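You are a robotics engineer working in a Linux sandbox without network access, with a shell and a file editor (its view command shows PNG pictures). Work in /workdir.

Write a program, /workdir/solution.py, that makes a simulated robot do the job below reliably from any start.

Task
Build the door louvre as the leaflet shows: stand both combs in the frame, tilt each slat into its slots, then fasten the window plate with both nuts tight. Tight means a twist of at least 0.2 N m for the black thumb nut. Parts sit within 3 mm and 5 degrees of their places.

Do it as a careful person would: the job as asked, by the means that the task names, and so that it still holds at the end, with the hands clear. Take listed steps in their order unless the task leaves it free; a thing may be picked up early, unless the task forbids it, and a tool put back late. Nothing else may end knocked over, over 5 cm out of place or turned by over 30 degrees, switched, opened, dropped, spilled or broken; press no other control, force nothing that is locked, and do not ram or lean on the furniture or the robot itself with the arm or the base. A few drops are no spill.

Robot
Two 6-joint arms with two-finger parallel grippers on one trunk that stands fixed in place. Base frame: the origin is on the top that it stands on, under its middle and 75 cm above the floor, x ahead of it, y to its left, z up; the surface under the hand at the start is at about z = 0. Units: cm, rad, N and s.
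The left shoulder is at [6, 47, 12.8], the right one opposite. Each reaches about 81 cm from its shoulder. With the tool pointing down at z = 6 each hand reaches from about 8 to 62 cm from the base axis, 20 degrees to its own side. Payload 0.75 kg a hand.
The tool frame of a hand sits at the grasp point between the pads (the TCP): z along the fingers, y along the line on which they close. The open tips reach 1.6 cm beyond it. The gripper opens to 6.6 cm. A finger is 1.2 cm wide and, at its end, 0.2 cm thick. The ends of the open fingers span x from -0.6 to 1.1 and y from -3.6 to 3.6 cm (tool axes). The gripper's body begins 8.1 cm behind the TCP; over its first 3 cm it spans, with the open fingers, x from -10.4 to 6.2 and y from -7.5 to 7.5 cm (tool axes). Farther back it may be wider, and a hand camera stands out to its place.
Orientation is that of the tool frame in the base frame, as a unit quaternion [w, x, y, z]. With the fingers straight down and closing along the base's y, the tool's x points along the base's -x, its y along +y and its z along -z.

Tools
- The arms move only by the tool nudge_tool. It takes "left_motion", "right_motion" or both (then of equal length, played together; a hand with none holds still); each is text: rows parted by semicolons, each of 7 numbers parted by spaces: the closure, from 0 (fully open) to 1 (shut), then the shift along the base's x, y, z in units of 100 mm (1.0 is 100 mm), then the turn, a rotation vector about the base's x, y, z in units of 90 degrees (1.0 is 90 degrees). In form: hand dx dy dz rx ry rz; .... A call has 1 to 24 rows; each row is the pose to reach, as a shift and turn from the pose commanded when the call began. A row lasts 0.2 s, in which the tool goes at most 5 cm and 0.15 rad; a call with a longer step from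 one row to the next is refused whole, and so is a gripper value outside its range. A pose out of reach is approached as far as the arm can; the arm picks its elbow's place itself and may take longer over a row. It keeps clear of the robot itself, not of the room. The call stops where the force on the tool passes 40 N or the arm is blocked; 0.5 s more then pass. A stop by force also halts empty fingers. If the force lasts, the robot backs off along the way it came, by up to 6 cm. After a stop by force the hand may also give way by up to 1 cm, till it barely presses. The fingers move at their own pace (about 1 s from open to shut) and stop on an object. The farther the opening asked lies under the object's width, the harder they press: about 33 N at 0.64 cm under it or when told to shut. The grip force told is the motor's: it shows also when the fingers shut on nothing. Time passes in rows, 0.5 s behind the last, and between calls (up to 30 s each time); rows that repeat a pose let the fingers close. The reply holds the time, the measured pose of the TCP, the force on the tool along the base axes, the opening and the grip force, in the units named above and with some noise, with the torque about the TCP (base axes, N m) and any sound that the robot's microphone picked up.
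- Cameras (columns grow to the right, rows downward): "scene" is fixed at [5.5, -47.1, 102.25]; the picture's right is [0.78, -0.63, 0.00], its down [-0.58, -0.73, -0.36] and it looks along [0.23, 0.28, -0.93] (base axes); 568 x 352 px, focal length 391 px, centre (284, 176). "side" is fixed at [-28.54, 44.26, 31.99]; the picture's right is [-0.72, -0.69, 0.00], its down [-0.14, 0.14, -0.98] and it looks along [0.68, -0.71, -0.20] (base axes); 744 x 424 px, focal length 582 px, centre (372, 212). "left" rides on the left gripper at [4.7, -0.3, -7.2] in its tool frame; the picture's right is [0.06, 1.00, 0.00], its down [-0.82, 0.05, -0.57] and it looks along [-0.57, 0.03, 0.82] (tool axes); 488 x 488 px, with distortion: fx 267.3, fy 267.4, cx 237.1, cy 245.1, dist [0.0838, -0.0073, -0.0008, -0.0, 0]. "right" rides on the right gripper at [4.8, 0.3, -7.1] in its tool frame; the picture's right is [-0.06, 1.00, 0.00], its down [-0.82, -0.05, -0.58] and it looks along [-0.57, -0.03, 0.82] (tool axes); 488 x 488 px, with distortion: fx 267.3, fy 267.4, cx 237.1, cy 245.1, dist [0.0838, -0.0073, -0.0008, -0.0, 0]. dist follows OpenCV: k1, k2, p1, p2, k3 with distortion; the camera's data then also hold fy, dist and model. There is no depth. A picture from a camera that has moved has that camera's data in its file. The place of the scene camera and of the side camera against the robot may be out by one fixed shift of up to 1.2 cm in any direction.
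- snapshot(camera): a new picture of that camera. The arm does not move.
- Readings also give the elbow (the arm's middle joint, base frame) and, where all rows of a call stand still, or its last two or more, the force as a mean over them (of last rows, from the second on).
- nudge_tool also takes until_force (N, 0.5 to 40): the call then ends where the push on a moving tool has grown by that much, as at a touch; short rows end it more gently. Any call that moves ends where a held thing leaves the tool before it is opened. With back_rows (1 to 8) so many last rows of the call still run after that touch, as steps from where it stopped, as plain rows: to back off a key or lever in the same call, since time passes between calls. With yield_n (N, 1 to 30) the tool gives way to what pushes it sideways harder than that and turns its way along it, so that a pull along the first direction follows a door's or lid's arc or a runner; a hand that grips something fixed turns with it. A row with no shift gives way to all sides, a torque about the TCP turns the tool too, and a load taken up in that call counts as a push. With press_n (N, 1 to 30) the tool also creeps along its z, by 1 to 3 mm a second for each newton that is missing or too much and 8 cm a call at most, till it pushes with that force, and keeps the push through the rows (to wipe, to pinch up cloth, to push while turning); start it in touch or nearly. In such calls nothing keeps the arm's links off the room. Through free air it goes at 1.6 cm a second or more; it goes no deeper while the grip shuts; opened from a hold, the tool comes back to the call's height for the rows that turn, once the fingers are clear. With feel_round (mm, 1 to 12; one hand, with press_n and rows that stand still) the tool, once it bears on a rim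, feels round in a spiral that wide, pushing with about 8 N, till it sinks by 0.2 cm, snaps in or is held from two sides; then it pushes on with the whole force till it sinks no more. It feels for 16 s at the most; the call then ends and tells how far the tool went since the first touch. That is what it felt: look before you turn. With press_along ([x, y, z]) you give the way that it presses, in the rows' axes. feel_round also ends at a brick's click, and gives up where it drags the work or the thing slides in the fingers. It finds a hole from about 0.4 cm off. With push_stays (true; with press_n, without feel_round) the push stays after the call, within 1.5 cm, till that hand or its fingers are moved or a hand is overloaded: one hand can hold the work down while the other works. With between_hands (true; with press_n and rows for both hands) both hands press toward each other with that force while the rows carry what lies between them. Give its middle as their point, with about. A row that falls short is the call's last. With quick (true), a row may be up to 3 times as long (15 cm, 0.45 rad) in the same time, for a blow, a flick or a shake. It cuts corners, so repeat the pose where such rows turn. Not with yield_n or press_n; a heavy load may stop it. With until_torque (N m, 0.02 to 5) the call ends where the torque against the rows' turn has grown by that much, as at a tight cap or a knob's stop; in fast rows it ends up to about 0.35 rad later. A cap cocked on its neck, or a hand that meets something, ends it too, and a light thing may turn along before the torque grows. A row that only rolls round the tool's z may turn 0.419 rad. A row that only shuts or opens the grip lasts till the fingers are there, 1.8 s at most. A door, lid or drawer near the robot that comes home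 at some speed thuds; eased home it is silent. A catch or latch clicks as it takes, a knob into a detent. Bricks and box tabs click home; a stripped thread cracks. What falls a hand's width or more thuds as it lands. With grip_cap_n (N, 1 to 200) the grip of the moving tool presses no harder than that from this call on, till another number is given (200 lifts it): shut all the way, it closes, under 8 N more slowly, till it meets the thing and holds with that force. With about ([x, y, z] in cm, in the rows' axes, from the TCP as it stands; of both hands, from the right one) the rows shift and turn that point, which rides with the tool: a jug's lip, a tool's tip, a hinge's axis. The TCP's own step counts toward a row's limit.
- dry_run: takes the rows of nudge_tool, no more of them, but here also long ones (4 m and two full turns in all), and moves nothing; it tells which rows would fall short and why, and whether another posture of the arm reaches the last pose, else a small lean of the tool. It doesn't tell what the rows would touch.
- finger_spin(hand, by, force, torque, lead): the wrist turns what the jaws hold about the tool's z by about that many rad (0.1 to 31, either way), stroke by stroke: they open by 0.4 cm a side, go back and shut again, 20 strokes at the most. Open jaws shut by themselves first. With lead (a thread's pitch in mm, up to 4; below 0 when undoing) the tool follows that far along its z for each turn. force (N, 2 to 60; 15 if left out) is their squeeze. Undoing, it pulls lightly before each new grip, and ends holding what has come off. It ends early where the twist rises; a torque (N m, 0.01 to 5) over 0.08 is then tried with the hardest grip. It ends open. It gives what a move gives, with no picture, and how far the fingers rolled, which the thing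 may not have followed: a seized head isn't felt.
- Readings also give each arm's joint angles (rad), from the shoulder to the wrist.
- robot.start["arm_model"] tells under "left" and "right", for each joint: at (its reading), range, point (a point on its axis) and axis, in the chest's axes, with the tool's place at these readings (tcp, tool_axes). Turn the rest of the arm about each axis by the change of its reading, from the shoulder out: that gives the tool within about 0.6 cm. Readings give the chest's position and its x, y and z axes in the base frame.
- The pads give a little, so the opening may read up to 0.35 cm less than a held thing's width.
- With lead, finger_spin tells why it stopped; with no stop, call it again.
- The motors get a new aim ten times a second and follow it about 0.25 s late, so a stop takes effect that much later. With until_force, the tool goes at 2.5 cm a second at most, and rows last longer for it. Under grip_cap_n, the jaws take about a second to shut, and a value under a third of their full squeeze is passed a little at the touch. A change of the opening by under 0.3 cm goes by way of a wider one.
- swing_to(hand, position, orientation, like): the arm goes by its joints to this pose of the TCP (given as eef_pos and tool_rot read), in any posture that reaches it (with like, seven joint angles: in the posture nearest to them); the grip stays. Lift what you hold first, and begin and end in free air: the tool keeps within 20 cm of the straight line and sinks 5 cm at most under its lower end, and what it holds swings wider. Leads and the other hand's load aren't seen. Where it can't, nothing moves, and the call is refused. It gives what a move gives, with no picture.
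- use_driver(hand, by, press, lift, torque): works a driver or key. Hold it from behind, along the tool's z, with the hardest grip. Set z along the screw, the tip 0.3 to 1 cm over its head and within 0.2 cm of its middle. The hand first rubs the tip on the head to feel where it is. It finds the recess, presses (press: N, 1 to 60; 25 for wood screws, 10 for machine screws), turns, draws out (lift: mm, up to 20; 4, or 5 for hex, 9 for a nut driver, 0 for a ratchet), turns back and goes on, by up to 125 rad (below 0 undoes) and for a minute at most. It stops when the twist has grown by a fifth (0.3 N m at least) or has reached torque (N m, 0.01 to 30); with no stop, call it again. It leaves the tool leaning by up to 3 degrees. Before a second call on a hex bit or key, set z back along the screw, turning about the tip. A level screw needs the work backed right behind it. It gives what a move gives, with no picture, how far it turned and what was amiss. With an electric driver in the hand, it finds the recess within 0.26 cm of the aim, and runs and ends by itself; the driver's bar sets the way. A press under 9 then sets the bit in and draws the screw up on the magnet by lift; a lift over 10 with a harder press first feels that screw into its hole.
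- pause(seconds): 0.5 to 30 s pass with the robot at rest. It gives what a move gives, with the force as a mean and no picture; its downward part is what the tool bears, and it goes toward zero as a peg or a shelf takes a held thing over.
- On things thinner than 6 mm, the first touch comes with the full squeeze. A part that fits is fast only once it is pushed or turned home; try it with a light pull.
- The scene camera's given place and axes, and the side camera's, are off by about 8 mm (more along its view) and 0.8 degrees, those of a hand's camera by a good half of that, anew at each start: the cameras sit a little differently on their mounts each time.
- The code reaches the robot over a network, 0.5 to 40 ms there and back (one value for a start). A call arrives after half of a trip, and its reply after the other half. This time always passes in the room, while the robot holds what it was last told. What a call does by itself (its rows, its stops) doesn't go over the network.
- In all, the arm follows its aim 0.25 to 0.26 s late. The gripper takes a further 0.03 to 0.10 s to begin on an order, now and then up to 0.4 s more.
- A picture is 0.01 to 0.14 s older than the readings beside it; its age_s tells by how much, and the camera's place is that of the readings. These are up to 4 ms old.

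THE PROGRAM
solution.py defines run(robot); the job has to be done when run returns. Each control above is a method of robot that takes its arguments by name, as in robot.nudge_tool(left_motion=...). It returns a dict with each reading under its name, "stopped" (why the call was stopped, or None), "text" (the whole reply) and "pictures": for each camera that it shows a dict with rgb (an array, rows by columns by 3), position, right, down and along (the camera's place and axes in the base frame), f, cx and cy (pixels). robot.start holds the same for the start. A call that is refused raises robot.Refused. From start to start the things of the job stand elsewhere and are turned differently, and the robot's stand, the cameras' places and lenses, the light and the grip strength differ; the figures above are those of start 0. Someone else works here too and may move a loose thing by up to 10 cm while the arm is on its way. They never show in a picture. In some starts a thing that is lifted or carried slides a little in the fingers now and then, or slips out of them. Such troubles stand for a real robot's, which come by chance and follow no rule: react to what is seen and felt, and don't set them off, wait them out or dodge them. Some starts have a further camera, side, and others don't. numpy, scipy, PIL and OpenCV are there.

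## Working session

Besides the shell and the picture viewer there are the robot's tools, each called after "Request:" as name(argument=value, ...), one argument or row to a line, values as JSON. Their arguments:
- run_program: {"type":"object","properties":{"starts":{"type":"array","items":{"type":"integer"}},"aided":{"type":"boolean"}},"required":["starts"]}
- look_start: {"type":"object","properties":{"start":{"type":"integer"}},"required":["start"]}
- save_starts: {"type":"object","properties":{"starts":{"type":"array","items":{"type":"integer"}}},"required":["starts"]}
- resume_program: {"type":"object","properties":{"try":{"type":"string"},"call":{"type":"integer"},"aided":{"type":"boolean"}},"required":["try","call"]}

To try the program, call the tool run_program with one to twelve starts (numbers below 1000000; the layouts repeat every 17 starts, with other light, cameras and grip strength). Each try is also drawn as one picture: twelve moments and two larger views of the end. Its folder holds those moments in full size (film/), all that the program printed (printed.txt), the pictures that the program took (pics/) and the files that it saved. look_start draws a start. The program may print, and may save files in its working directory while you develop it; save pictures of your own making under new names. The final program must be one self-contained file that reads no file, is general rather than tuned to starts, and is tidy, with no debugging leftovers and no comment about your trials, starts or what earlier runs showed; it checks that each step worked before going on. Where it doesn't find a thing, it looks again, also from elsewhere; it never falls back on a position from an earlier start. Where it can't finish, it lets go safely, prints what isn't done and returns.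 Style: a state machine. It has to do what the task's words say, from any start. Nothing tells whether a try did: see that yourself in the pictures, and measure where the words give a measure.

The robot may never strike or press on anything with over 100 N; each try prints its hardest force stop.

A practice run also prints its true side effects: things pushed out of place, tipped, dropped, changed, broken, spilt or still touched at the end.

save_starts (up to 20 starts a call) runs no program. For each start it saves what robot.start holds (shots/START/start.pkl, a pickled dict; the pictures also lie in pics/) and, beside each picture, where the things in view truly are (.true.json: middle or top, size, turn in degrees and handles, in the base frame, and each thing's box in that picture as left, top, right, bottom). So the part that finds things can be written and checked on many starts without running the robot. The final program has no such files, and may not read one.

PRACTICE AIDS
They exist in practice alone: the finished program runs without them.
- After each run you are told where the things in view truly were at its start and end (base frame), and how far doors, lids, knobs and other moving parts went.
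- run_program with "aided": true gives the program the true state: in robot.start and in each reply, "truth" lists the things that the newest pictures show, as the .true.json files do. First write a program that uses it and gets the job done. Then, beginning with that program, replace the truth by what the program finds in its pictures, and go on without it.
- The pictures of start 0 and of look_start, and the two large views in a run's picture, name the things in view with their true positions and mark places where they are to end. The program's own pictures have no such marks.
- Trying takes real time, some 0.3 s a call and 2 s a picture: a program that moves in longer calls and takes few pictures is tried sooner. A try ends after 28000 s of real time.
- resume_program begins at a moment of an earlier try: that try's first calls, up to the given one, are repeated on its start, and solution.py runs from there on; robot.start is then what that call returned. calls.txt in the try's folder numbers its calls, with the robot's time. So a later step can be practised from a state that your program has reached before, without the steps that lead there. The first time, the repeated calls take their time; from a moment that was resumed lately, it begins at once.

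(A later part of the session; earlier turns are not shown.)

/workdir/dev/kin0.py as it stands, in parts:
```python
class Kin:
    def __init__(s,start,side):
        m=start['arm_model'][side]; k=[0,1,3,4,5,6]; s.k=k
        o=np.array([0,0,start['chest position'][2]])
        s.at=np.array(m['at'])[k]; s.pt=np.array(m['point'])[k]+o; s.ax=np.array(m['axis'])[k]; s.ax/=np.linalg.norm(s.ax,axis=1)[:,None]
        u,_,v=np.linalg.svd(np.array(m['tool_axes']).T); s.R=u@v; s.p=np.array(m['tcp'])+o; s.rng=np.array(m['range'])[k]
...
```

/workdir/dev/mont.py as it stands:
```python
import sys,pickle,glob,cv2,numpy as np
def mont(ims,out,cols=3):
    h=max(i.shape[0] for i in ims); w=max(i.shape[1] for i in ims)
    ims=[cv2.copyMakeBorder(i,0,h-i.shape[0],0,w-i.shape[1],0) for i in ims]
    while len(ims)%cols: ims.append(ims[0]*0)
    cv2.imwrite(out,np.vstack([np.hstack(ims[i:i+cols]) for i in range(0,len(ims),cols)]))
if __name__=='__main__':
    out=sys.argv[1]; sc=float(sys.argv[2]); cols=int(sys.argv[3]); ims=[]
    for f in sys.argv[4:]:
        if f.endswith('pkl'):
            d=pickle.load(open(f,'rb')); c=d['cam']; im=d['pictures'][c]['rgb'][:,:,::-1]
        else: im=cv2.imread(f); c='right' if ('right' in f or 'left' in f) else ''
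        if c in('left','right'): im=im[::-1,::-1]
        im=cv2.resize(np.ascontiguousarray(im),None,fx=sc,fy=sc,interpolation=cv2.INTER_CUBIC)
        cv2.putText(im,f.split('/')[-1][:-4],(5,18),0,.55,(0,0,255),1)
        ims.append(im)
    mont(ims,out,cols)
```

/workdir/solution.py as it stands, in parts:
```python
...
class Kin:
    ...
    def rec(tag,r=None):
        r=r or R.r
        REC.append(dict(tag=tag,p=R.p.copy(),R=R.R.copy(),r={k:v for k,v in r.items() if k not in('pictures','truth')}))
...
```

View /workdir/v/a.png

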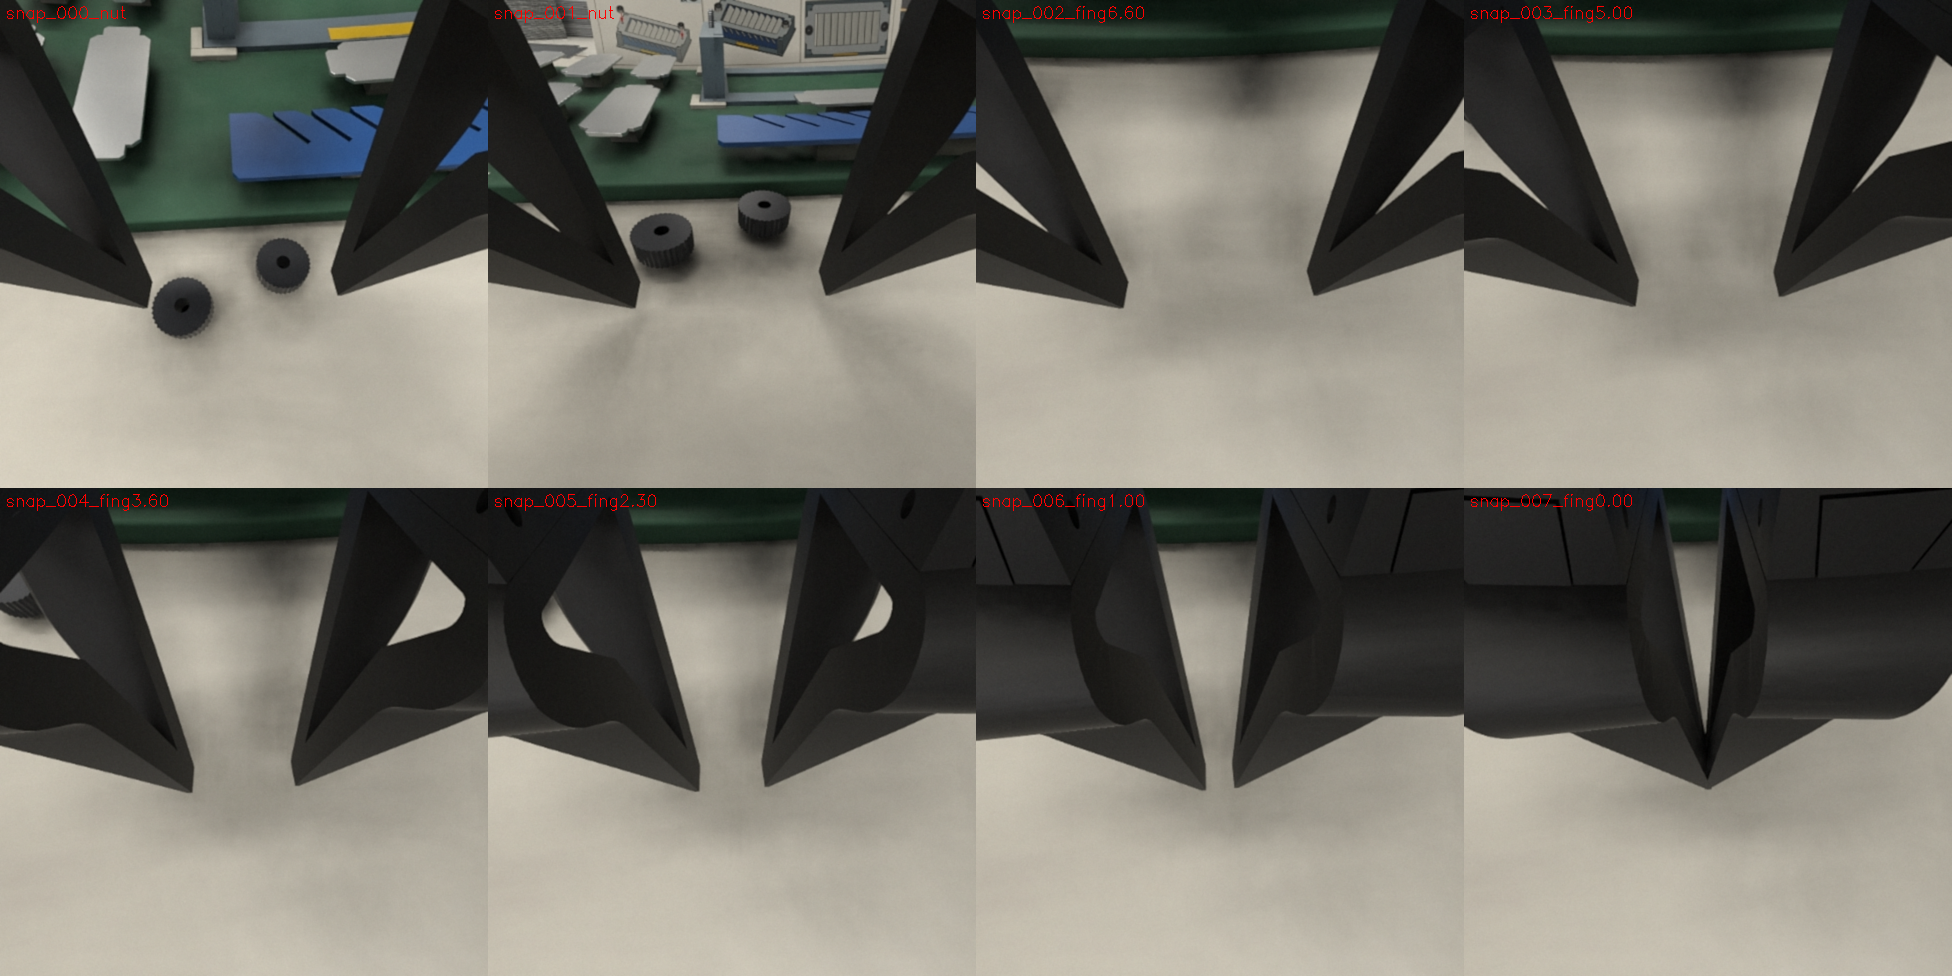

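View /workdir/v/b.png

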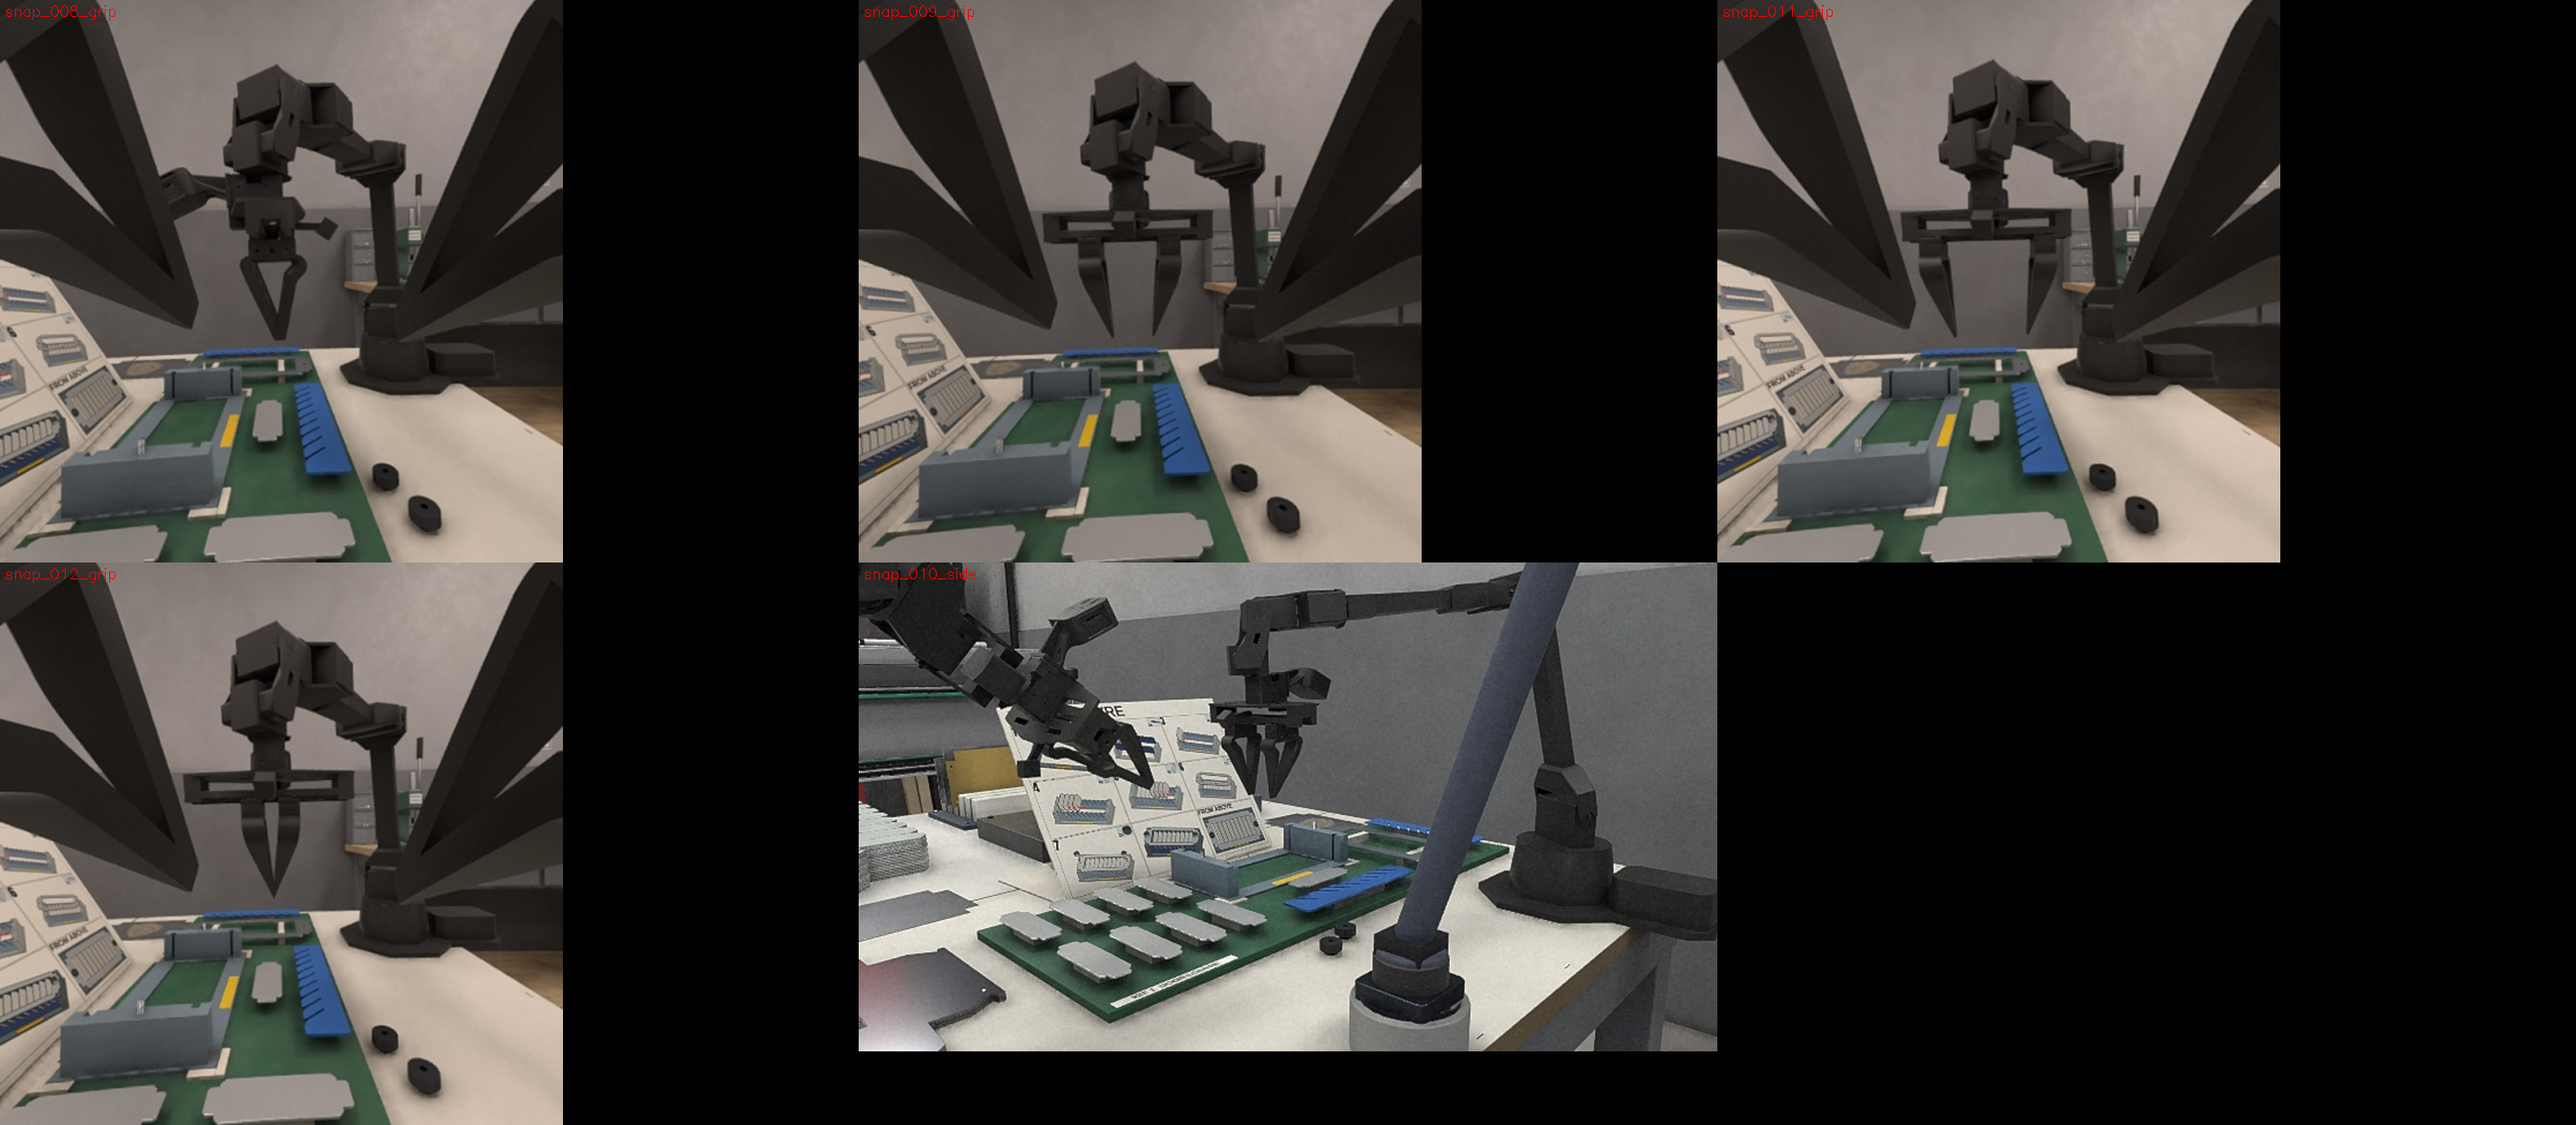

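```bash
mkdir -p /workdir/src; cd /workdir/src; cat > 00_head.py <<'EOF'
"""Builds the door louvre: two combs, nine slats, the window plate and two thumb nuts.

Every part is located by fitting its known outline to the edges in a camera picture. The same
fits calibrate the arms, whose readings are some degrees off. A state machine takes the steps in
the leaflet's order and checks each before the next. Lengths are in cm, poses are 4 x 4 matrices.
"""
import cv2
import numpy as np
from scipy.spatial.transform import Rotation

# ---------------------------------------------------------------------------------------------
# Poses
# ---------------------------------------------------------------------------------------------

DEG = np.pi / 180
EX, EY, EZ = np.eye(3)


def unit(v):
    v = np.asarray(v, float)
    return v / (np.linalg.norm(v, axis=-1, keepdims=True) + 1e-12)


def shift(x=0.0, y=0.0, z=0.0):
    pose = np.eye(4)
    pose[:3, 3] = x, y, z
    return pose


def turn(vector):
    pose = np.eye(4)
    pose[:3, :3] = cv2.Rodrigues(np.asarray(vector, float))[0]
    return pose


def rx(degrees):
    return turn(EX * degrees * DEG)


def ry(degrees):
    return turn(EY * degrees * DEG)


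def rz(degrees):
    return turn(EZ * degrees * DEG)


def axes(x, y, z, origin=(0, 0, 0)):
    """The pose with these axes, made exactly square."""
    u, _, v = np.linalg.svd(np.array([x, y, z], float).T)
    pose = shift(*origin)
    pose[:3, :3] = u @ v
    return pose


def inv(pose):
    out = np.eye(4)
    out[:3, :3] = pose[:3, :3].T
    out[:3, 3] = -pose[:3, :3].T @ pose[:3, 3]
    return out


def carry(pose, points):
    return np.asarray(points, float) @ pose[:3, :3].T + pose[:3, 3]


def rotvec(pose):
    return Rotation.from_matrix(pose[:3, :3]).as_rotvec()


def twist(six):
    """The pose for a shift and a rotation vector."""
    return shift(*six[:3]) @ turn(six[3:])


def untwist(pose):
    return np.r_[pose[:3, 3], rotvec(pose)]


def gap(a, b):
    """The shift and turn, along the outer axes, that take pose a to pose b."""
    return np.r_[b[:3, 3] - a[:3, 3], rotvec(b @ inv(a))]


def moved(pose, six):
    """The pose shifted, and turned about its own origin, along the outer axes."""
    out = turn(six[3:]) @ pose
    out[:3, 3] = pose[:3, 3] + six[:3]
    return out


def skew(v):
    return np.array([[0, -v[2], v[1]], [v[2], 0, -v[0]], [-v[1], v[0], 0]])


def adjoint(pose):
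    """Takes a small twist in the pose's own frame to the outer frame."""
    out = np.zeros((6, 6))
    out[:3, :3] = out[3:, 3:] = pose[:3, :3]
    out[:3, 3:] = skew(pose[:3, 3]) @ pose[:3, :3]
    return out


def spread(cm, degrees):
    """A pose's covariance from its deviations, given as one number or one for each axis."""
    return np.diag(np.r_[np.ones(3) * cm, np.ones(3) * np.asarray(degrees) * DEG] ** 2)


DOWN = axes(-EX, EY, -EZ)

EOF
cat > 10_shapes.py <<'EOF'

# ---------------------------------------------------------------------------------------------
# The shapes of the kit
# ---------------------------------------------------------------------------------------------

class Shape:
    """A rigid body as points along its edges, and as prisms that hide what lies behind them."""

    CELL = 0.04

    def __init__(self, blue=False):
        self.blue = blue
        self.table = np.zeros((0, 16))
        self.prisms = []

    def edge(self, a, b, face=(0, 0, 0), other=(0, 0, 0), twin=(0, 0, 0), crease=True, step=0.3):
        """Adds an edge between two faces; twin leads to a parallel edge close beside it."""
        a, b = np.asarray(a, float), np.asarray(b, float)
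        count = max(1, int(np.linalg.norm(b - a) / step))
        points = a + (np.arange(count)[:, None] + 0.5) / count * (b - a)
        rest = np.r_[unit(b - a), face, other, twin, float(crease)]
        self.table = np.vstack([self.table, np.c_[points, np.tile(rest, (count, 1))]])

    def prism(self, loops, low, high, pose=np.eye(4), step=0.3, foot=True, edges=True):
        """Adds an outline (anticlockwise, holes clockwise) drawn out from low to high along z."""
        loops = [np.asarray(loop, float) for loop in loops]
        rot, thin = pose[:3, :3], high - low < 0.45
        for loop in loops if edges else []:
            along = unit(np.roll(loop, -1, 0) - loop)
            sides = np.c_[along[:, 1], -along[:, 0], 0 * along[:, 0]] @ rot.T
            for i, (a, b) in enumerate(zip(loop, np.roll(loop, -1, 0))):
                for z, sign in ((high, 1), (low, -1))[:2 if foot else 1]:
                    up = rot[:, 2] * sign
                    self.edge(carry(pose, [*a, z]), carry(pose, [*b, z]), up, sides[i],
                              up * (low - high) * thin, step=step)
                bend = along[i - 1, 0] * along[i, 1] - along[i - 1, 1] * along[i, 0]
                if not thin and bend > 0.1:
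                    self.edge(carry(pose, [*a, low]), carry(pose, [*a, high]), sides[i - 1],
                              sides[i], crease=bend > 0.7, step=step)
        least, most = np.r_[loops[0].min(0), low], np.r_[loops[0].max(0), high]
        mask = np.zeros(((most - least)[1::-1] / self.CELL + 2).astype(int), np.uint8)
        cv2.fillPoly(mask, [np.round((loop - least[:2]) / self.CELL).astype(np.int32)
                            for loop in loops], 1)
        mask = cv2.erode(mask, np.ones((3, 3), np.uint8), borderValue=0)
        self.prisms.append((inv(pose), least + [0, 0, 0.02], most - [0, 0, 0.02], mask > 0))

    def hides(self, eye, points):
        """Which of the points cannot be seen from the eye, all in the shape's frame."""
        hidden = np.zeros(len(points), bool)
        for into, least, most, mask in self.prisms:
            origin = carry(into, eye)
            ray = carry(into, points) - origin + 1e-9
            a, b = (least - origin) / ray, (most - origin) / ray
            enter = np.maximum(np.minimum(a, b).max(1), 0)
            leave = np.minimum(np.maximum(a, b).min(1), 0.994)
            hit = np.flatnonzero((enter < leave) & ~hidden)
            part = enter[hit, None] + (leave - enter)[hit, None] * np.linspace(0.05, 0.95, 6)
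            cell = (origin[:2] + part[..., None] * ray[hit, None, :2] - least[:2]) / self.CELL
            cell = np.clip(np.round(cell).astype(int), 0, np.array(mask.shape[::-1]) - 1)
            hidden[hit] = mask[cell[..., 1], cell[..., 0]].any(1)
        return hidden


def box(x0, x1, y0, y1):
    return [(x0, y0), (x1, y0), (x1, y1), (x0, y1)]


def disc(x, y, radius, corners=16):
    angle = np.arange(corners) * 2 * np.pi / corners
    return np.c_[x + radius * np.cos(angle), y + radius * np.sin(angle)]


def fourfold(quarter):
    """An outline from its corners in the first quadrant."""
    q = np.array(quarter, float)
    return np.vstack([q, q[::-1] * (-1, 1), -q, q[::-1] * (1, -1)])

EOF
cat > 20_vision.py <<'EOF'

# ---------------------------------------------------------------------------------------------
# Fitting shapes to pictures
# ---------------------------------------------------------------------------------------------

class View:
    """A picture with its lens. Bodies are (shape, pose in the camera's frame)."""

    BINS = 8

    def __init__(self, picture):
        self.rgb = np.asarray(picture["rgb"], np.float32)[..., :3]
        self.size = np.array(self.rgb.shape[1::-1])
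        self.told = axes(picture["right"], picture["down"], picture["along"], picture["position"])
        self.focal = np.array([picture["f"], picture.get("fy", picture["f"])], float)
        self.centre = np.array([picture["cx"], picture["cy"]], float)
        self.dist = np.array(picture.get("dist", np.zeros(5)), float)
        self.soft = cv2.GaussianBlur(self.rgb, (0, 0), 0.7)
        self.light = float(np.percentile(self.soft[::4, ::4, 1], 85)) / 170
        self.blocked = np.zeros(self.rgb.shape[:2], np.uint8)
        red, green, blue = np.log(cv2.GaussianBlur(self.rgb, (0, 0), 1.0) + 8).transpose(2, 0, 1)
        self.is_blue = (blue - green > 0.2) & (blue - red > 0.42)
        self.is_green = (green - red > 0.16) & (green - blue > 0.07)
        self.is_yellow = (green - blue > 0.55) & (red - green > 0.05) & (red - green < 0.33)
        self.tint = np.hypot(green - red, blue - green)
        self.nearest = {}

    def project(self, points):
        depth = np.maximum(points[..., 2], 0.05)
        x, y = points[..., 0] / depth, points[..., 1] / depth
        k1, k2, p1, p2, k3 = self.dist
        r = np.minimum(x * x + y * y, 4.0)
        grow = 1 + r * (k1 + r * (k2 + r * k3))
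        return np.stack([x * grow + 2 * p1 * x * y + p2 * (r + 2 * x * x),
                         y * grow + p1 * (r + 2 * y * y) + 2 * p2 * x * y], -1) * self.focal + self.centre

    def rays(self, pixels):
        lens = np.array([[self.focal[0], 0, self.centre[0]], [0, self.focal[1], self.centre[1]], [0, 0, 1]])
        flat = cv2.undistortPoints(np.array(pixels, float).reshape(-1, 1, 2), lens, self.dist)
        return np.c_[flat.reshape(-1, 2), np.ones(len(flat))]

    def at(self, image, pixels):
        index = np.clip(np.round(pixels).astype(int), 0, self.size - 1)
        return image[index[..., 1], index[..., 0]]

    def shows(self, points, margin=3):
        """Which points fall in the picture, clear of the hand's own fingers."""
        pixels = self.project(points)
        inside = ((pixels >= margin) & (pixels < self.size - margin)).all(-1) & (points[..., 2] > 1)
        return inside & (self.at(self.blocked, pixels) == 0)

    def hidden(self, points, bodies):
        hidden = np.zeros(len(points), bool)
        for shape, pose in bodies:
            into = inv(pose)
            hidden |= shape.hides(into[:3, 3], carry(into, points))
        return hidden

    def outline(self, bodies, screens=()):
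        """The bodies' visible edges: points, directions, deviations in pixels and body numbers."""
        rows = []
        for number, (shape, pose) in enumerate(bodies):
            points = carry(pose, shape.table[:, :3])
            table = shape.table[self.shows(points)]
            points = carry(pose, table[:, :3])
            along, face, other, twin = (table[:, i:i + 3] @ pose[:3, :3].T for i in (3, 6, 9, 12))
            sight = unit(points)
            front, beside = (sight * face).sum(1) < 1e-6, (sight * other).sum(1) < 0
            keep = (front != beside) | (front & (table[:, 15] > 0))
            keep &= np.abs((sight * along).sum(1)) < 0.97
            normal = unit(np.cross(sight, along))
            width = np.abs((twin * normal).sum(1)) * self.focal[0] / points[:, 2] * beside
            keep &= front | (width > 2.5) | ~twin.any(1)
            sigma = 0.5 + np.where(width < 3.5, 0.6 * width, 0.5)
            rows.append(np.c_[points, along, sigma, np.full(len(sigma), number),
                              np.full(len(sigma), shape.blue)][keep])
        rows = np.vstack(rows)
        return rows[~self.hidden(rows[:, :3], list(bodies) + list(screens))]

    def linearise(self, rows, pivot):
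        """Pixels, edge normals and how the pixels move with a twist in the pivot's frame."""
        points = rows[:, :3]
        pixels = self.project(points)
        slope = np.stack([(self.project(points + 1e-3 * e) - pixels) * 1e3 for e in np.eye(3)], -1)
        along = unit(np.einsum("nij,nj->ni", slope, rows[:, 3:6]))
        slope = slope @ pivot[:3, :3]
        lever = carry(inv(pivot), points)
        motion = np.concatenate([slope, np.cross(lever[:, None], slope)], -1)
        return pixels, np.c_[-along[:, 1], along[:, 0]], motion

    def nearest_edges(self, blue):
        """For each edge direction and pixel, the nearest edge pixel of that direction."""
        if blue not in self.nearest:
            logs = np.log(cv2.GaussianBlur(self.rgb, (0, 0), 1.0) + 30 * self.light)
            gx, gy = (cv2.Sobel(logs, cv2.CV_32F, *order) * 125 for order in ((1, 0), (0, 1)))
            found = cv2.Canny(gx.astype(np.int16), gy.astype(np.int16), 25, 50, L2gradient=True) > 0
            near_blue = cv2.dilate(self.is_blue.astype(np.uint8), np.ones((5, 5), np.uint8)) > 0
            found &= (self.blocked == 0) & (near_blue | (not blue))
            angle = 0.5 * np.arctan2((2 * gx * gy).sum(2), (gx * gx - gy * gy).sum(2))
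            maps = []
            for k in range(self.BINS):
                edges = found & (np.abs(np.sin(angle - k * np.pi / self.BINS)) < 0.36)
                edges[0, 0] = True
                label = cv2.distanceTransformWithLabels((~edges).astype(np.uint8), cv2.DIST_L2, 3,
                                                        labelType=cv2.DIST_LABEL_PIXEL)[1]
                maps.append(np.argwhere(edges)[:, ::-1].astype(np.int16)[label - 1])
            self.nearest[blue] = np.array(maps)
        return self.nearest[blue]

    def search(self, rows, pivot, cov, tries):
        """Pulls many guesses onto the nearest edges and gives the best distinct twists."""
        rng = np.random.default_rng(0)
        rows = rows[rng.permutation(len(rows))[:260]]
        pixels, normal, motion = self.linearise(rows, pivot)
        across = np.einsum("ni,nij->nj", normal, motion)
        bins = np.round(np.arctan2(normal[:, 1], normal[:, 0]) * self.BINS / np.pi).astype(int) % self.BINS
        kinds = [(self.nearest_edges(blue), rows[:, 8] == blue) for blue in (False, True)
                 if (rows[:, 8] == blue).any()]
        guess = rng.standard_normal((tries, 6)) @ np.linalg.cholesky(cov).T * 1.2
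        guess[0] = 0
        prior = np.linalg.inv(cov)
        for reach in (14, 10, 7, 5, 4, 3, 2.5, 2, 2):
            now = pixels + np.einsum("nij,tj->tni", motion, guess)
            index = np.clip(np.round(now).astype(int), 0, self.size - 1)
            miss = np.zeros_like(now)
            for maps, mine in kinds:
                miss[:, mine] = maps[bins[mine], index[:, mine, 1], index[:, mine, 0]] - now[:, mine]
            near = 1 / (1 + (miss ** 2).sum(2) / reach ** 2) ** 2
            weight = near / (4 * reach ** 2)
            normal_eq = (weight[:, :, None] * across).transpose(0, 2, 1) @ across + prior
            pull = (weight * (miss * normal).sum(2)) @ across - guess @ prior
            guess = guess + np.linalg.solve(normal_eq, pull[..., None])[..., 0]
        score = near.mean(1) - 0.004 * ((guess @ prior) * guess).sum(1)
        best = []
        for i in np.argsort(-score):
            if len(best) == 3 or score[i] < score.max() - 0.12:
                break
            if all(np.abs(across @ (guess[i] - other)).max() > 4 for other in best):
                best.append(guess[i])
        return best

    def edge_offsets(self, pixels, normal, reach):
        """How far along each normal the nearest clear edge lies; NaN where there is none."""
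        steps = np.arange(-reach - 1.5, reach + 1.6, 0.5)
        profile = 0
        for side in (-1.0, 0.0, 1.0):
            grid = (pixels + side * normal[:, ::-1] * (1, -1))[:, None] + steps[:, None] * normal[:, None]
            grid = grid.astype(np.float32)
            profile = profile + cv2.remap(self.soft, grid[..., 0], grid[..., 1], cv2.INTER_LINEAR,
                                          borderMode=cv2.BORDER_REPLICATE) / 3
        slope = np.linalg.norm(profile[:, 4:] - profile[:, :-4], axis=2)
        contrast = slope / (profile[:, 2:-2].mean(2) + 40 * self.light)
        left, mid, right = slope[:, :-2], slope[:, 1:-1], slope[:, 2:]
        peak = (mid >= left) & (mid > right) & (contrast[:, 1:-1] > 0.09)
        offset = steps[3:-3] + 0.25 * (left - right) / np.minimum(left - 2 * mid + right, -1e-6)
        merit = np.where(peak, np.sqrt(np.minimum(contrast[:, 1:-1], 0.6)) / (1 + (offset / reach) ** 2 * 3), 0)
        pick = np.arange(len(pixels)), merit.argmax(1)
        return np.where(merit[pick] > 0, offset[pick], np.nan)

    def refine(self, bodies, screens, pivot, cov, six):
        """Sub-pixel fit from a close guess."""
        prior = np.linalg.inv(cov)
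        fit = Fit(pivot, len(bodies))
        for stage, reach in enumerate((4, 3, 2, 2)):
            change = pivot @ twist(six) @ inv(pivot)
            if stage % 2 == 0:
                rows = self.outline([(shape, change @ pose) for shape, pose in bodies], screens)
                if len(rows) < 12:
                    return fit
                back = inv(change)
                points, along = carry(back, rows[:, :3]), rows[:, 3:6] @ back[:3, :3].T
            rows[:, :3], rows[:, 3:6] = carry(change, points), along @ change[:3, :3].T
            pixels, normal, motion = self.linearise(rows, pivot @ shift(*six[:3]))
            across = np.einsum("ni,nij->nj", normal, motion)
            offset = self.edge_offsets(pixels, normal, reach)
            seen, offset, step = ~np.isnan(offset), np.nan_to_num(offset), np.zeros(6)
            for _ in range(4):
                miss = (offset - across @ step) / (rows[:, 6] * reach * 0.6)
                weight = seen / (1 + miss ** 2) ** 2 / rows[:, 6] ** 2 / 4
                information = (across * weight[:, None]).T @ across
                step = np.linalg.solve(information + prior, across.T @ (weight * offset) - prior @ six)
            six = untwist(moved(twist(six), step))
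        good = seen & (np.abs(offset - across @ step) < 0.5 + rows[:, 6])
        owner = rows[:, 7].astype(int)
        fit.six, fit.pose, fit.information = six, pivot @ twist(six), information
        fit.visible = np.bincount(owner, minlength=len(bodies))
        fit.matched = np.bincount(owner, good, minlength=len(bodies))
        fit.share, fit.surprise = good.mean(), float(six @ prior @ six)
        fit.cov = np.linalg.inv(information + prior)
        return fit

    def fit(self, bodies, pivot, cov, screens=(), tries=60):
        """Moves the bodies as one, by a twist of this covariance in the pivot's frame, onto the edges."""
        rows = self.outline(bodies, screens)
        if len(rows) < 12:
            return Fit(pivot, len(bodies))
        guesses = self.search(rows, pivot, cov, tries) if tries else [np.zeros(6)]
        fits = [self.refine(bodies, screens, pivot, cov, six) for six in guesses]
        return max(fits, key=lambda fit: fit.matched.sum() / max(fit.visible.sum(), 0.7 * len(rows))
                   - 0.003 * fit.surprise)


class Fit:
    """The outcome of a fit: the pivot's new pose, and how many edge points agree with it."""

    def __init__(self, pose, bodies):
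        self.pose, self.six = pose, np.zeros(6)
        self.information, self.cov = np.zeros((6, 6)), np.eye(6)
        self.visible, self.matched = np.zeros(bodies), np.zeros(bodies)
        self.share, self.surprise = 0.0, 0.0

    def good(self, share=0.55, points=30):
        return self.share >= share and self.matched.sum() >= points

EOF
cd ../dev; cat > lib.py <<'EOF'
import glob,pickle,time,sys,os
for _f in sorted(glob.glob('/workdir/src/*.py')):
    exec(compile(open(_f).read(),_f,'exec'))
np.set_printoptions(linewidth=200,suppress=True,precision=2)
from mont import mont
def load(f):
    d=pickle.load(open(f,'rb')); return View(d['pictures'][d['cam']])
def draw(v,bodies,screens=(),sc=2,flip=True,text=None,im=None):
    if im is None:
        im=cv2.resize(np.clip(v.rgb[:,:,::-1],0,255).astype(np.uint8),None,fx=sc,fy=sc,interpolation=cv2.INTER_CUBIC)
        cs,_=cv2.findContours(cv2.resize(v.blocked,None,fx=sc,fy=sc,interpolation=cv2.INTER_NEAREST),cv2.RETR_LIST,cv2.CHAIN_APPROX_NONE)
        cv2.drawContours(im,cs,-1,(200,0,200),1)
    rows=v.outline(bodies,screens) if bodies else []
    if len(rows):
        px,n,_=v.linearise(rows,np.eye(4)); off=v.edge_offsets(px,n,2)
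        for p,o,r in zip(px,off,rows):
            c=(0,255,0) if abs(o)<.5+r[6] else (0,0,255)
            cv2.circle(im,tuple(np.round(((p+.5)*sc-.5)*8).astype(int)),8,c,-1,cv2.LINE_AA,3)
    if flip: im=np.ascontiguousarray(im[::-1,::-1])
    if text: cv2.putText(im,text,(5,18),0,.55,(0,255,255),1)
    return im
EOF
cat > f1.py <<'EOF'
from lib import *
from scipy.optimize import least_squares
S=sorted(glob.glob('../runs/004_start0/snap*fing*.pkl')); W=[6.6,5,3.6,2.3,1,0]
C=axes([-.06,1,0],[-.82,-.05,-.58],[-.57,-.03,.82],[4.8,.3,-7.1])
REC,start=pickle.load(open('../runs/004_start0/rec.pkl','rb'))
# exact nominal mount from the start readings
from scipy.spatial.transform import Rotation as Rot
for side in ('left','right'):
    L=[]
    for s in range(17):
        d=pickle.load(open(f'../shots/{s}/start.pkl','rb')); q=d[side+'_tool_rot']
        T=shift(*d[side+'_eef_pos']); T[:3,:3]=Rot.from_quat([*q[1:],q[0]]).as_matrix()
        L.append(untwist(inv(T)@View(d['pictures'][side]).told))
    L=np.array(L); print(side,np.round(L.mean(0),4).tolist(),L.std(0)*[10,10,10,57,57,57])
C=twist(L.mean(0))
# silhouettes: three straight edges a finger
V=[load(f) for f in S]
def P(t,x,y): return np.array([487-(x-488*t[0]),487-(y-488*t[1])],float)
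tiles=[(2,0),(3,0),(0,1),(1,1),(2,1)]
pts=[[(1124,308),(1128,282),(1314,295),(1307,271)],[(1636,306),(1638,281),(1779,297),(1773,272)],[(192,793),(194,767),(295,786),(291,762)],[(699,792),(700,766),(765,787),(762,762)],[(1205,790),(1205,764),(1234,788),(1233,763)]]
def f(x):
    r=[]
    Cc=C@twist(np.r_[0,0,0,x[6:9]])
    for t,p,w,v in zip(tiles,pts,W,V):
        X=np.array([(x[0],x[4]+w/2+x[5],x[1]),(x[2],x[4]+w/2+x[5],x[3]),(x[0],x[4]-w/2-x[5],x[1]),(x[2],x[4]-w/2-x[5],x[3])])
        r.append((v.project(carry(inv(Cc),X))-[P(t,*q) for q in p]).ravel())
    return np.r_[np.concatenate(r),x[6:9]/.01]
r=least_squares(f,[.6,1.6,-.6,1.6,0,0,0,0,0]); print(r.x,np.abs(r.fun).mean())
EOF
python3 f1.py
```

```text
left [4.7445, -0.2845, -7.0206, -0.4896, -0.4623, 1.4594] [0.13 0.17 0.27 0.07 0.05 0.08]
right [4.7495, 0.28, -7.0568, -0.4689, -0.4986, 1.5749] [0.43 0.45 0.37 0.05 0.06 0.07]
[1.01 1.88 0.03 1.86 0.27 0.01 0.   0.   0.01] 0.26931391050817977
```

```bash
cd /workdir/dev; cat > f2.py <<'EOF'
from lib import *
from scipy.optimize import least_squares
S=sorted(glob.glob('../runs/004_start0/snap*fing*.pkl')); W=[6.6,5,3.6,2.3,1,0]
C0=twist([4.7495, 0.28, -7.0568, -0.4689, -0.4986, 1.5749])
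V=[load(f) for f in S]
def P(t,x,y): return np.array([487-(x-488*t[0]),487-(y-488*t[1])],float)
tiles=[(2,0),(3,0),(0,1),(1,1),(2,1),(3,1)]
# dark contour points
CT=[]
for v in V:
    m=(v.soft.mean(2)<100).astype(np.uint8)
    cs,_=cv2.findContours(m,cv2.RETR_LIST,cv2.CHAIN_APPROX_NONE); CT.append(np.vstack(cs)[:,0].astype(float))
def segs(x,w):
    out=[]
    for s in (1,-1):
        a=np.array([-x[6],s*w/2,1.6]); b=np.array([x[6],s*(w/2+x[7]),1.6])
        out+=[(a,np.array([x[8],s*(w/2+x[9]),-2.4])),(b,np.array([x[10],s*(w/2+x[11]),-.9])),(a,np.array([x[6],s*w/2,1.6]))]
    return out
x=np.r_[-.52,-.27,-.27,0,0,.01,.49,0.03,-1.6,.35,1.1,.8]
def cam(x): return moved(C0,x[:6])
for reach in (12,8,4,2,2):
    obs=[]
    for v,w in zip(V[:5],W):
        for k,(a,b) in enumerate(segs(x,w)):
            X=a+np.linspace(.1,.9,12 if k%3<2 else 5)[:,None]*(b-a); Y=carry(inv(cam(x)),X); ok=v.shows(Y,reach+3)
            u=v.project(Y); t=unit(u[-1]-u[0]); n=np.tile([-t[1],t[0]],(len(u),1))
            st=np.arange(-reach,reach+.01,.25); g=(u[:,None]+st[:,None]*n[:,None]).astype(np.float32)
            pr=cv2.remap(v.soft.mean(2),g[...,0],g[...,1],cv2.INTER_LINEAR); d=np.abs(pr[:,4:]-pr[:,:-4]); o=st[2:-2][d.argmax(1)]
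            ok&=d.max(1)>15
            obs.append((v,w,k,(u+o[:,None]*n)[ok]))
    def f(x):
        r=[x[3:6]/.003]
        for v,w,k,u in obs:
            if not len(u): continue
            a,b=carry(inv(cam(x)),segs(x,w)[k]); r.append(v.rays(u)@unit(np.cross(a,b))*267)
        return np.concatenate(r)
    r=least_squares(f,x,loss='soft_l1',f_scale=.5); x=r.x; print(np.round(x,3).tolist(),np.abs(r.fun).mean())
# knee points by hand
def tri(obs):
    def f(p): return np.concatenate([V[i].project(carry(inv(cam(x)),[p[0],s*(W[i]/2+p[1]),p[2]]))-P(tiles[i],*u) for i,s,u in obs])
    r=least_squares(f,[2,.5,-4]); print(r.x,np.abs(r.fun).mean())
tri([(1,1,(1506,238)),(2,1,(85,724)),(3,1,(613,722)),(4,1,(1147,718)),(2,-1,(397,708)),(3,-1,(838,711)),(4,-1,(1285,713))])
tri([(1,1,(1500,175)),(2,1,(80,659)),(3,1,(617,657)),(2,-1,(390,645)),(3,-1,(832,648)),(4,-1,(1280,653))])
tri([(3,1,(575,727)),(4,1,(1125,725)),(5,1,(1660,722)),(3,-1,(870,711)),(4,-1,(1305,716))])
tri([(3,1,(505,615)),(4,1,(1071,615)),(3,-1,(925,610)),(4,-1,(1343,610)),(5,1,(1626,615)),(5,-1,(1768,612))])
tri([(2,1,(95,497)),(3,1,(617,497)),(4,1,(1138,500)),(3,-1,(820,494)),(4,-1,(1274,497))])
EOF
python3 f2.py
```

```text
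[-0.515, -0.235, -0.24, 0.0, -0.0, 0.007, 0.506, 0.103, -1.958, 0.393, 0.96, 1.29] 0.20135673337656534
[-0.509, -0.242, -0.238, -0.0, -0.0, 0.007, 0.506, 0.133, -1.966, 0.398, 0.982, 1.241] 0.19294450642107083
[-0.517, -0.241, -0.236, 0.0, -0.0, 0.006, 0.513, 0.092, -1.972, 0.396, 0.954, 1.299] 0.19577768196758102
[-0.516, -0.241, -0.234, -0.0, -0.0, 0.007, 0.506, 0.118, -1.978, 0.397, 0.965, 1.274] 0.19175282464219162
[-0.519, -0.238, -0.233, -0.0, -0.0, 0.007, 0.505, 0.113, -1.986, 0.398, 0.964, 1.264] 0.19100870310522217
[ 1.45  0.69 -3.75] 1.7746448828383186
[ 0.72  0.59 -4.43] 1.962939305563874
[ 2.32  0.55 -4.78] 1.6179376012903617
[ 2.    0.65 -5.9 ] 3.1818578721455495
[-3.19  0.94 -5.24] 2.0144687659496325
```

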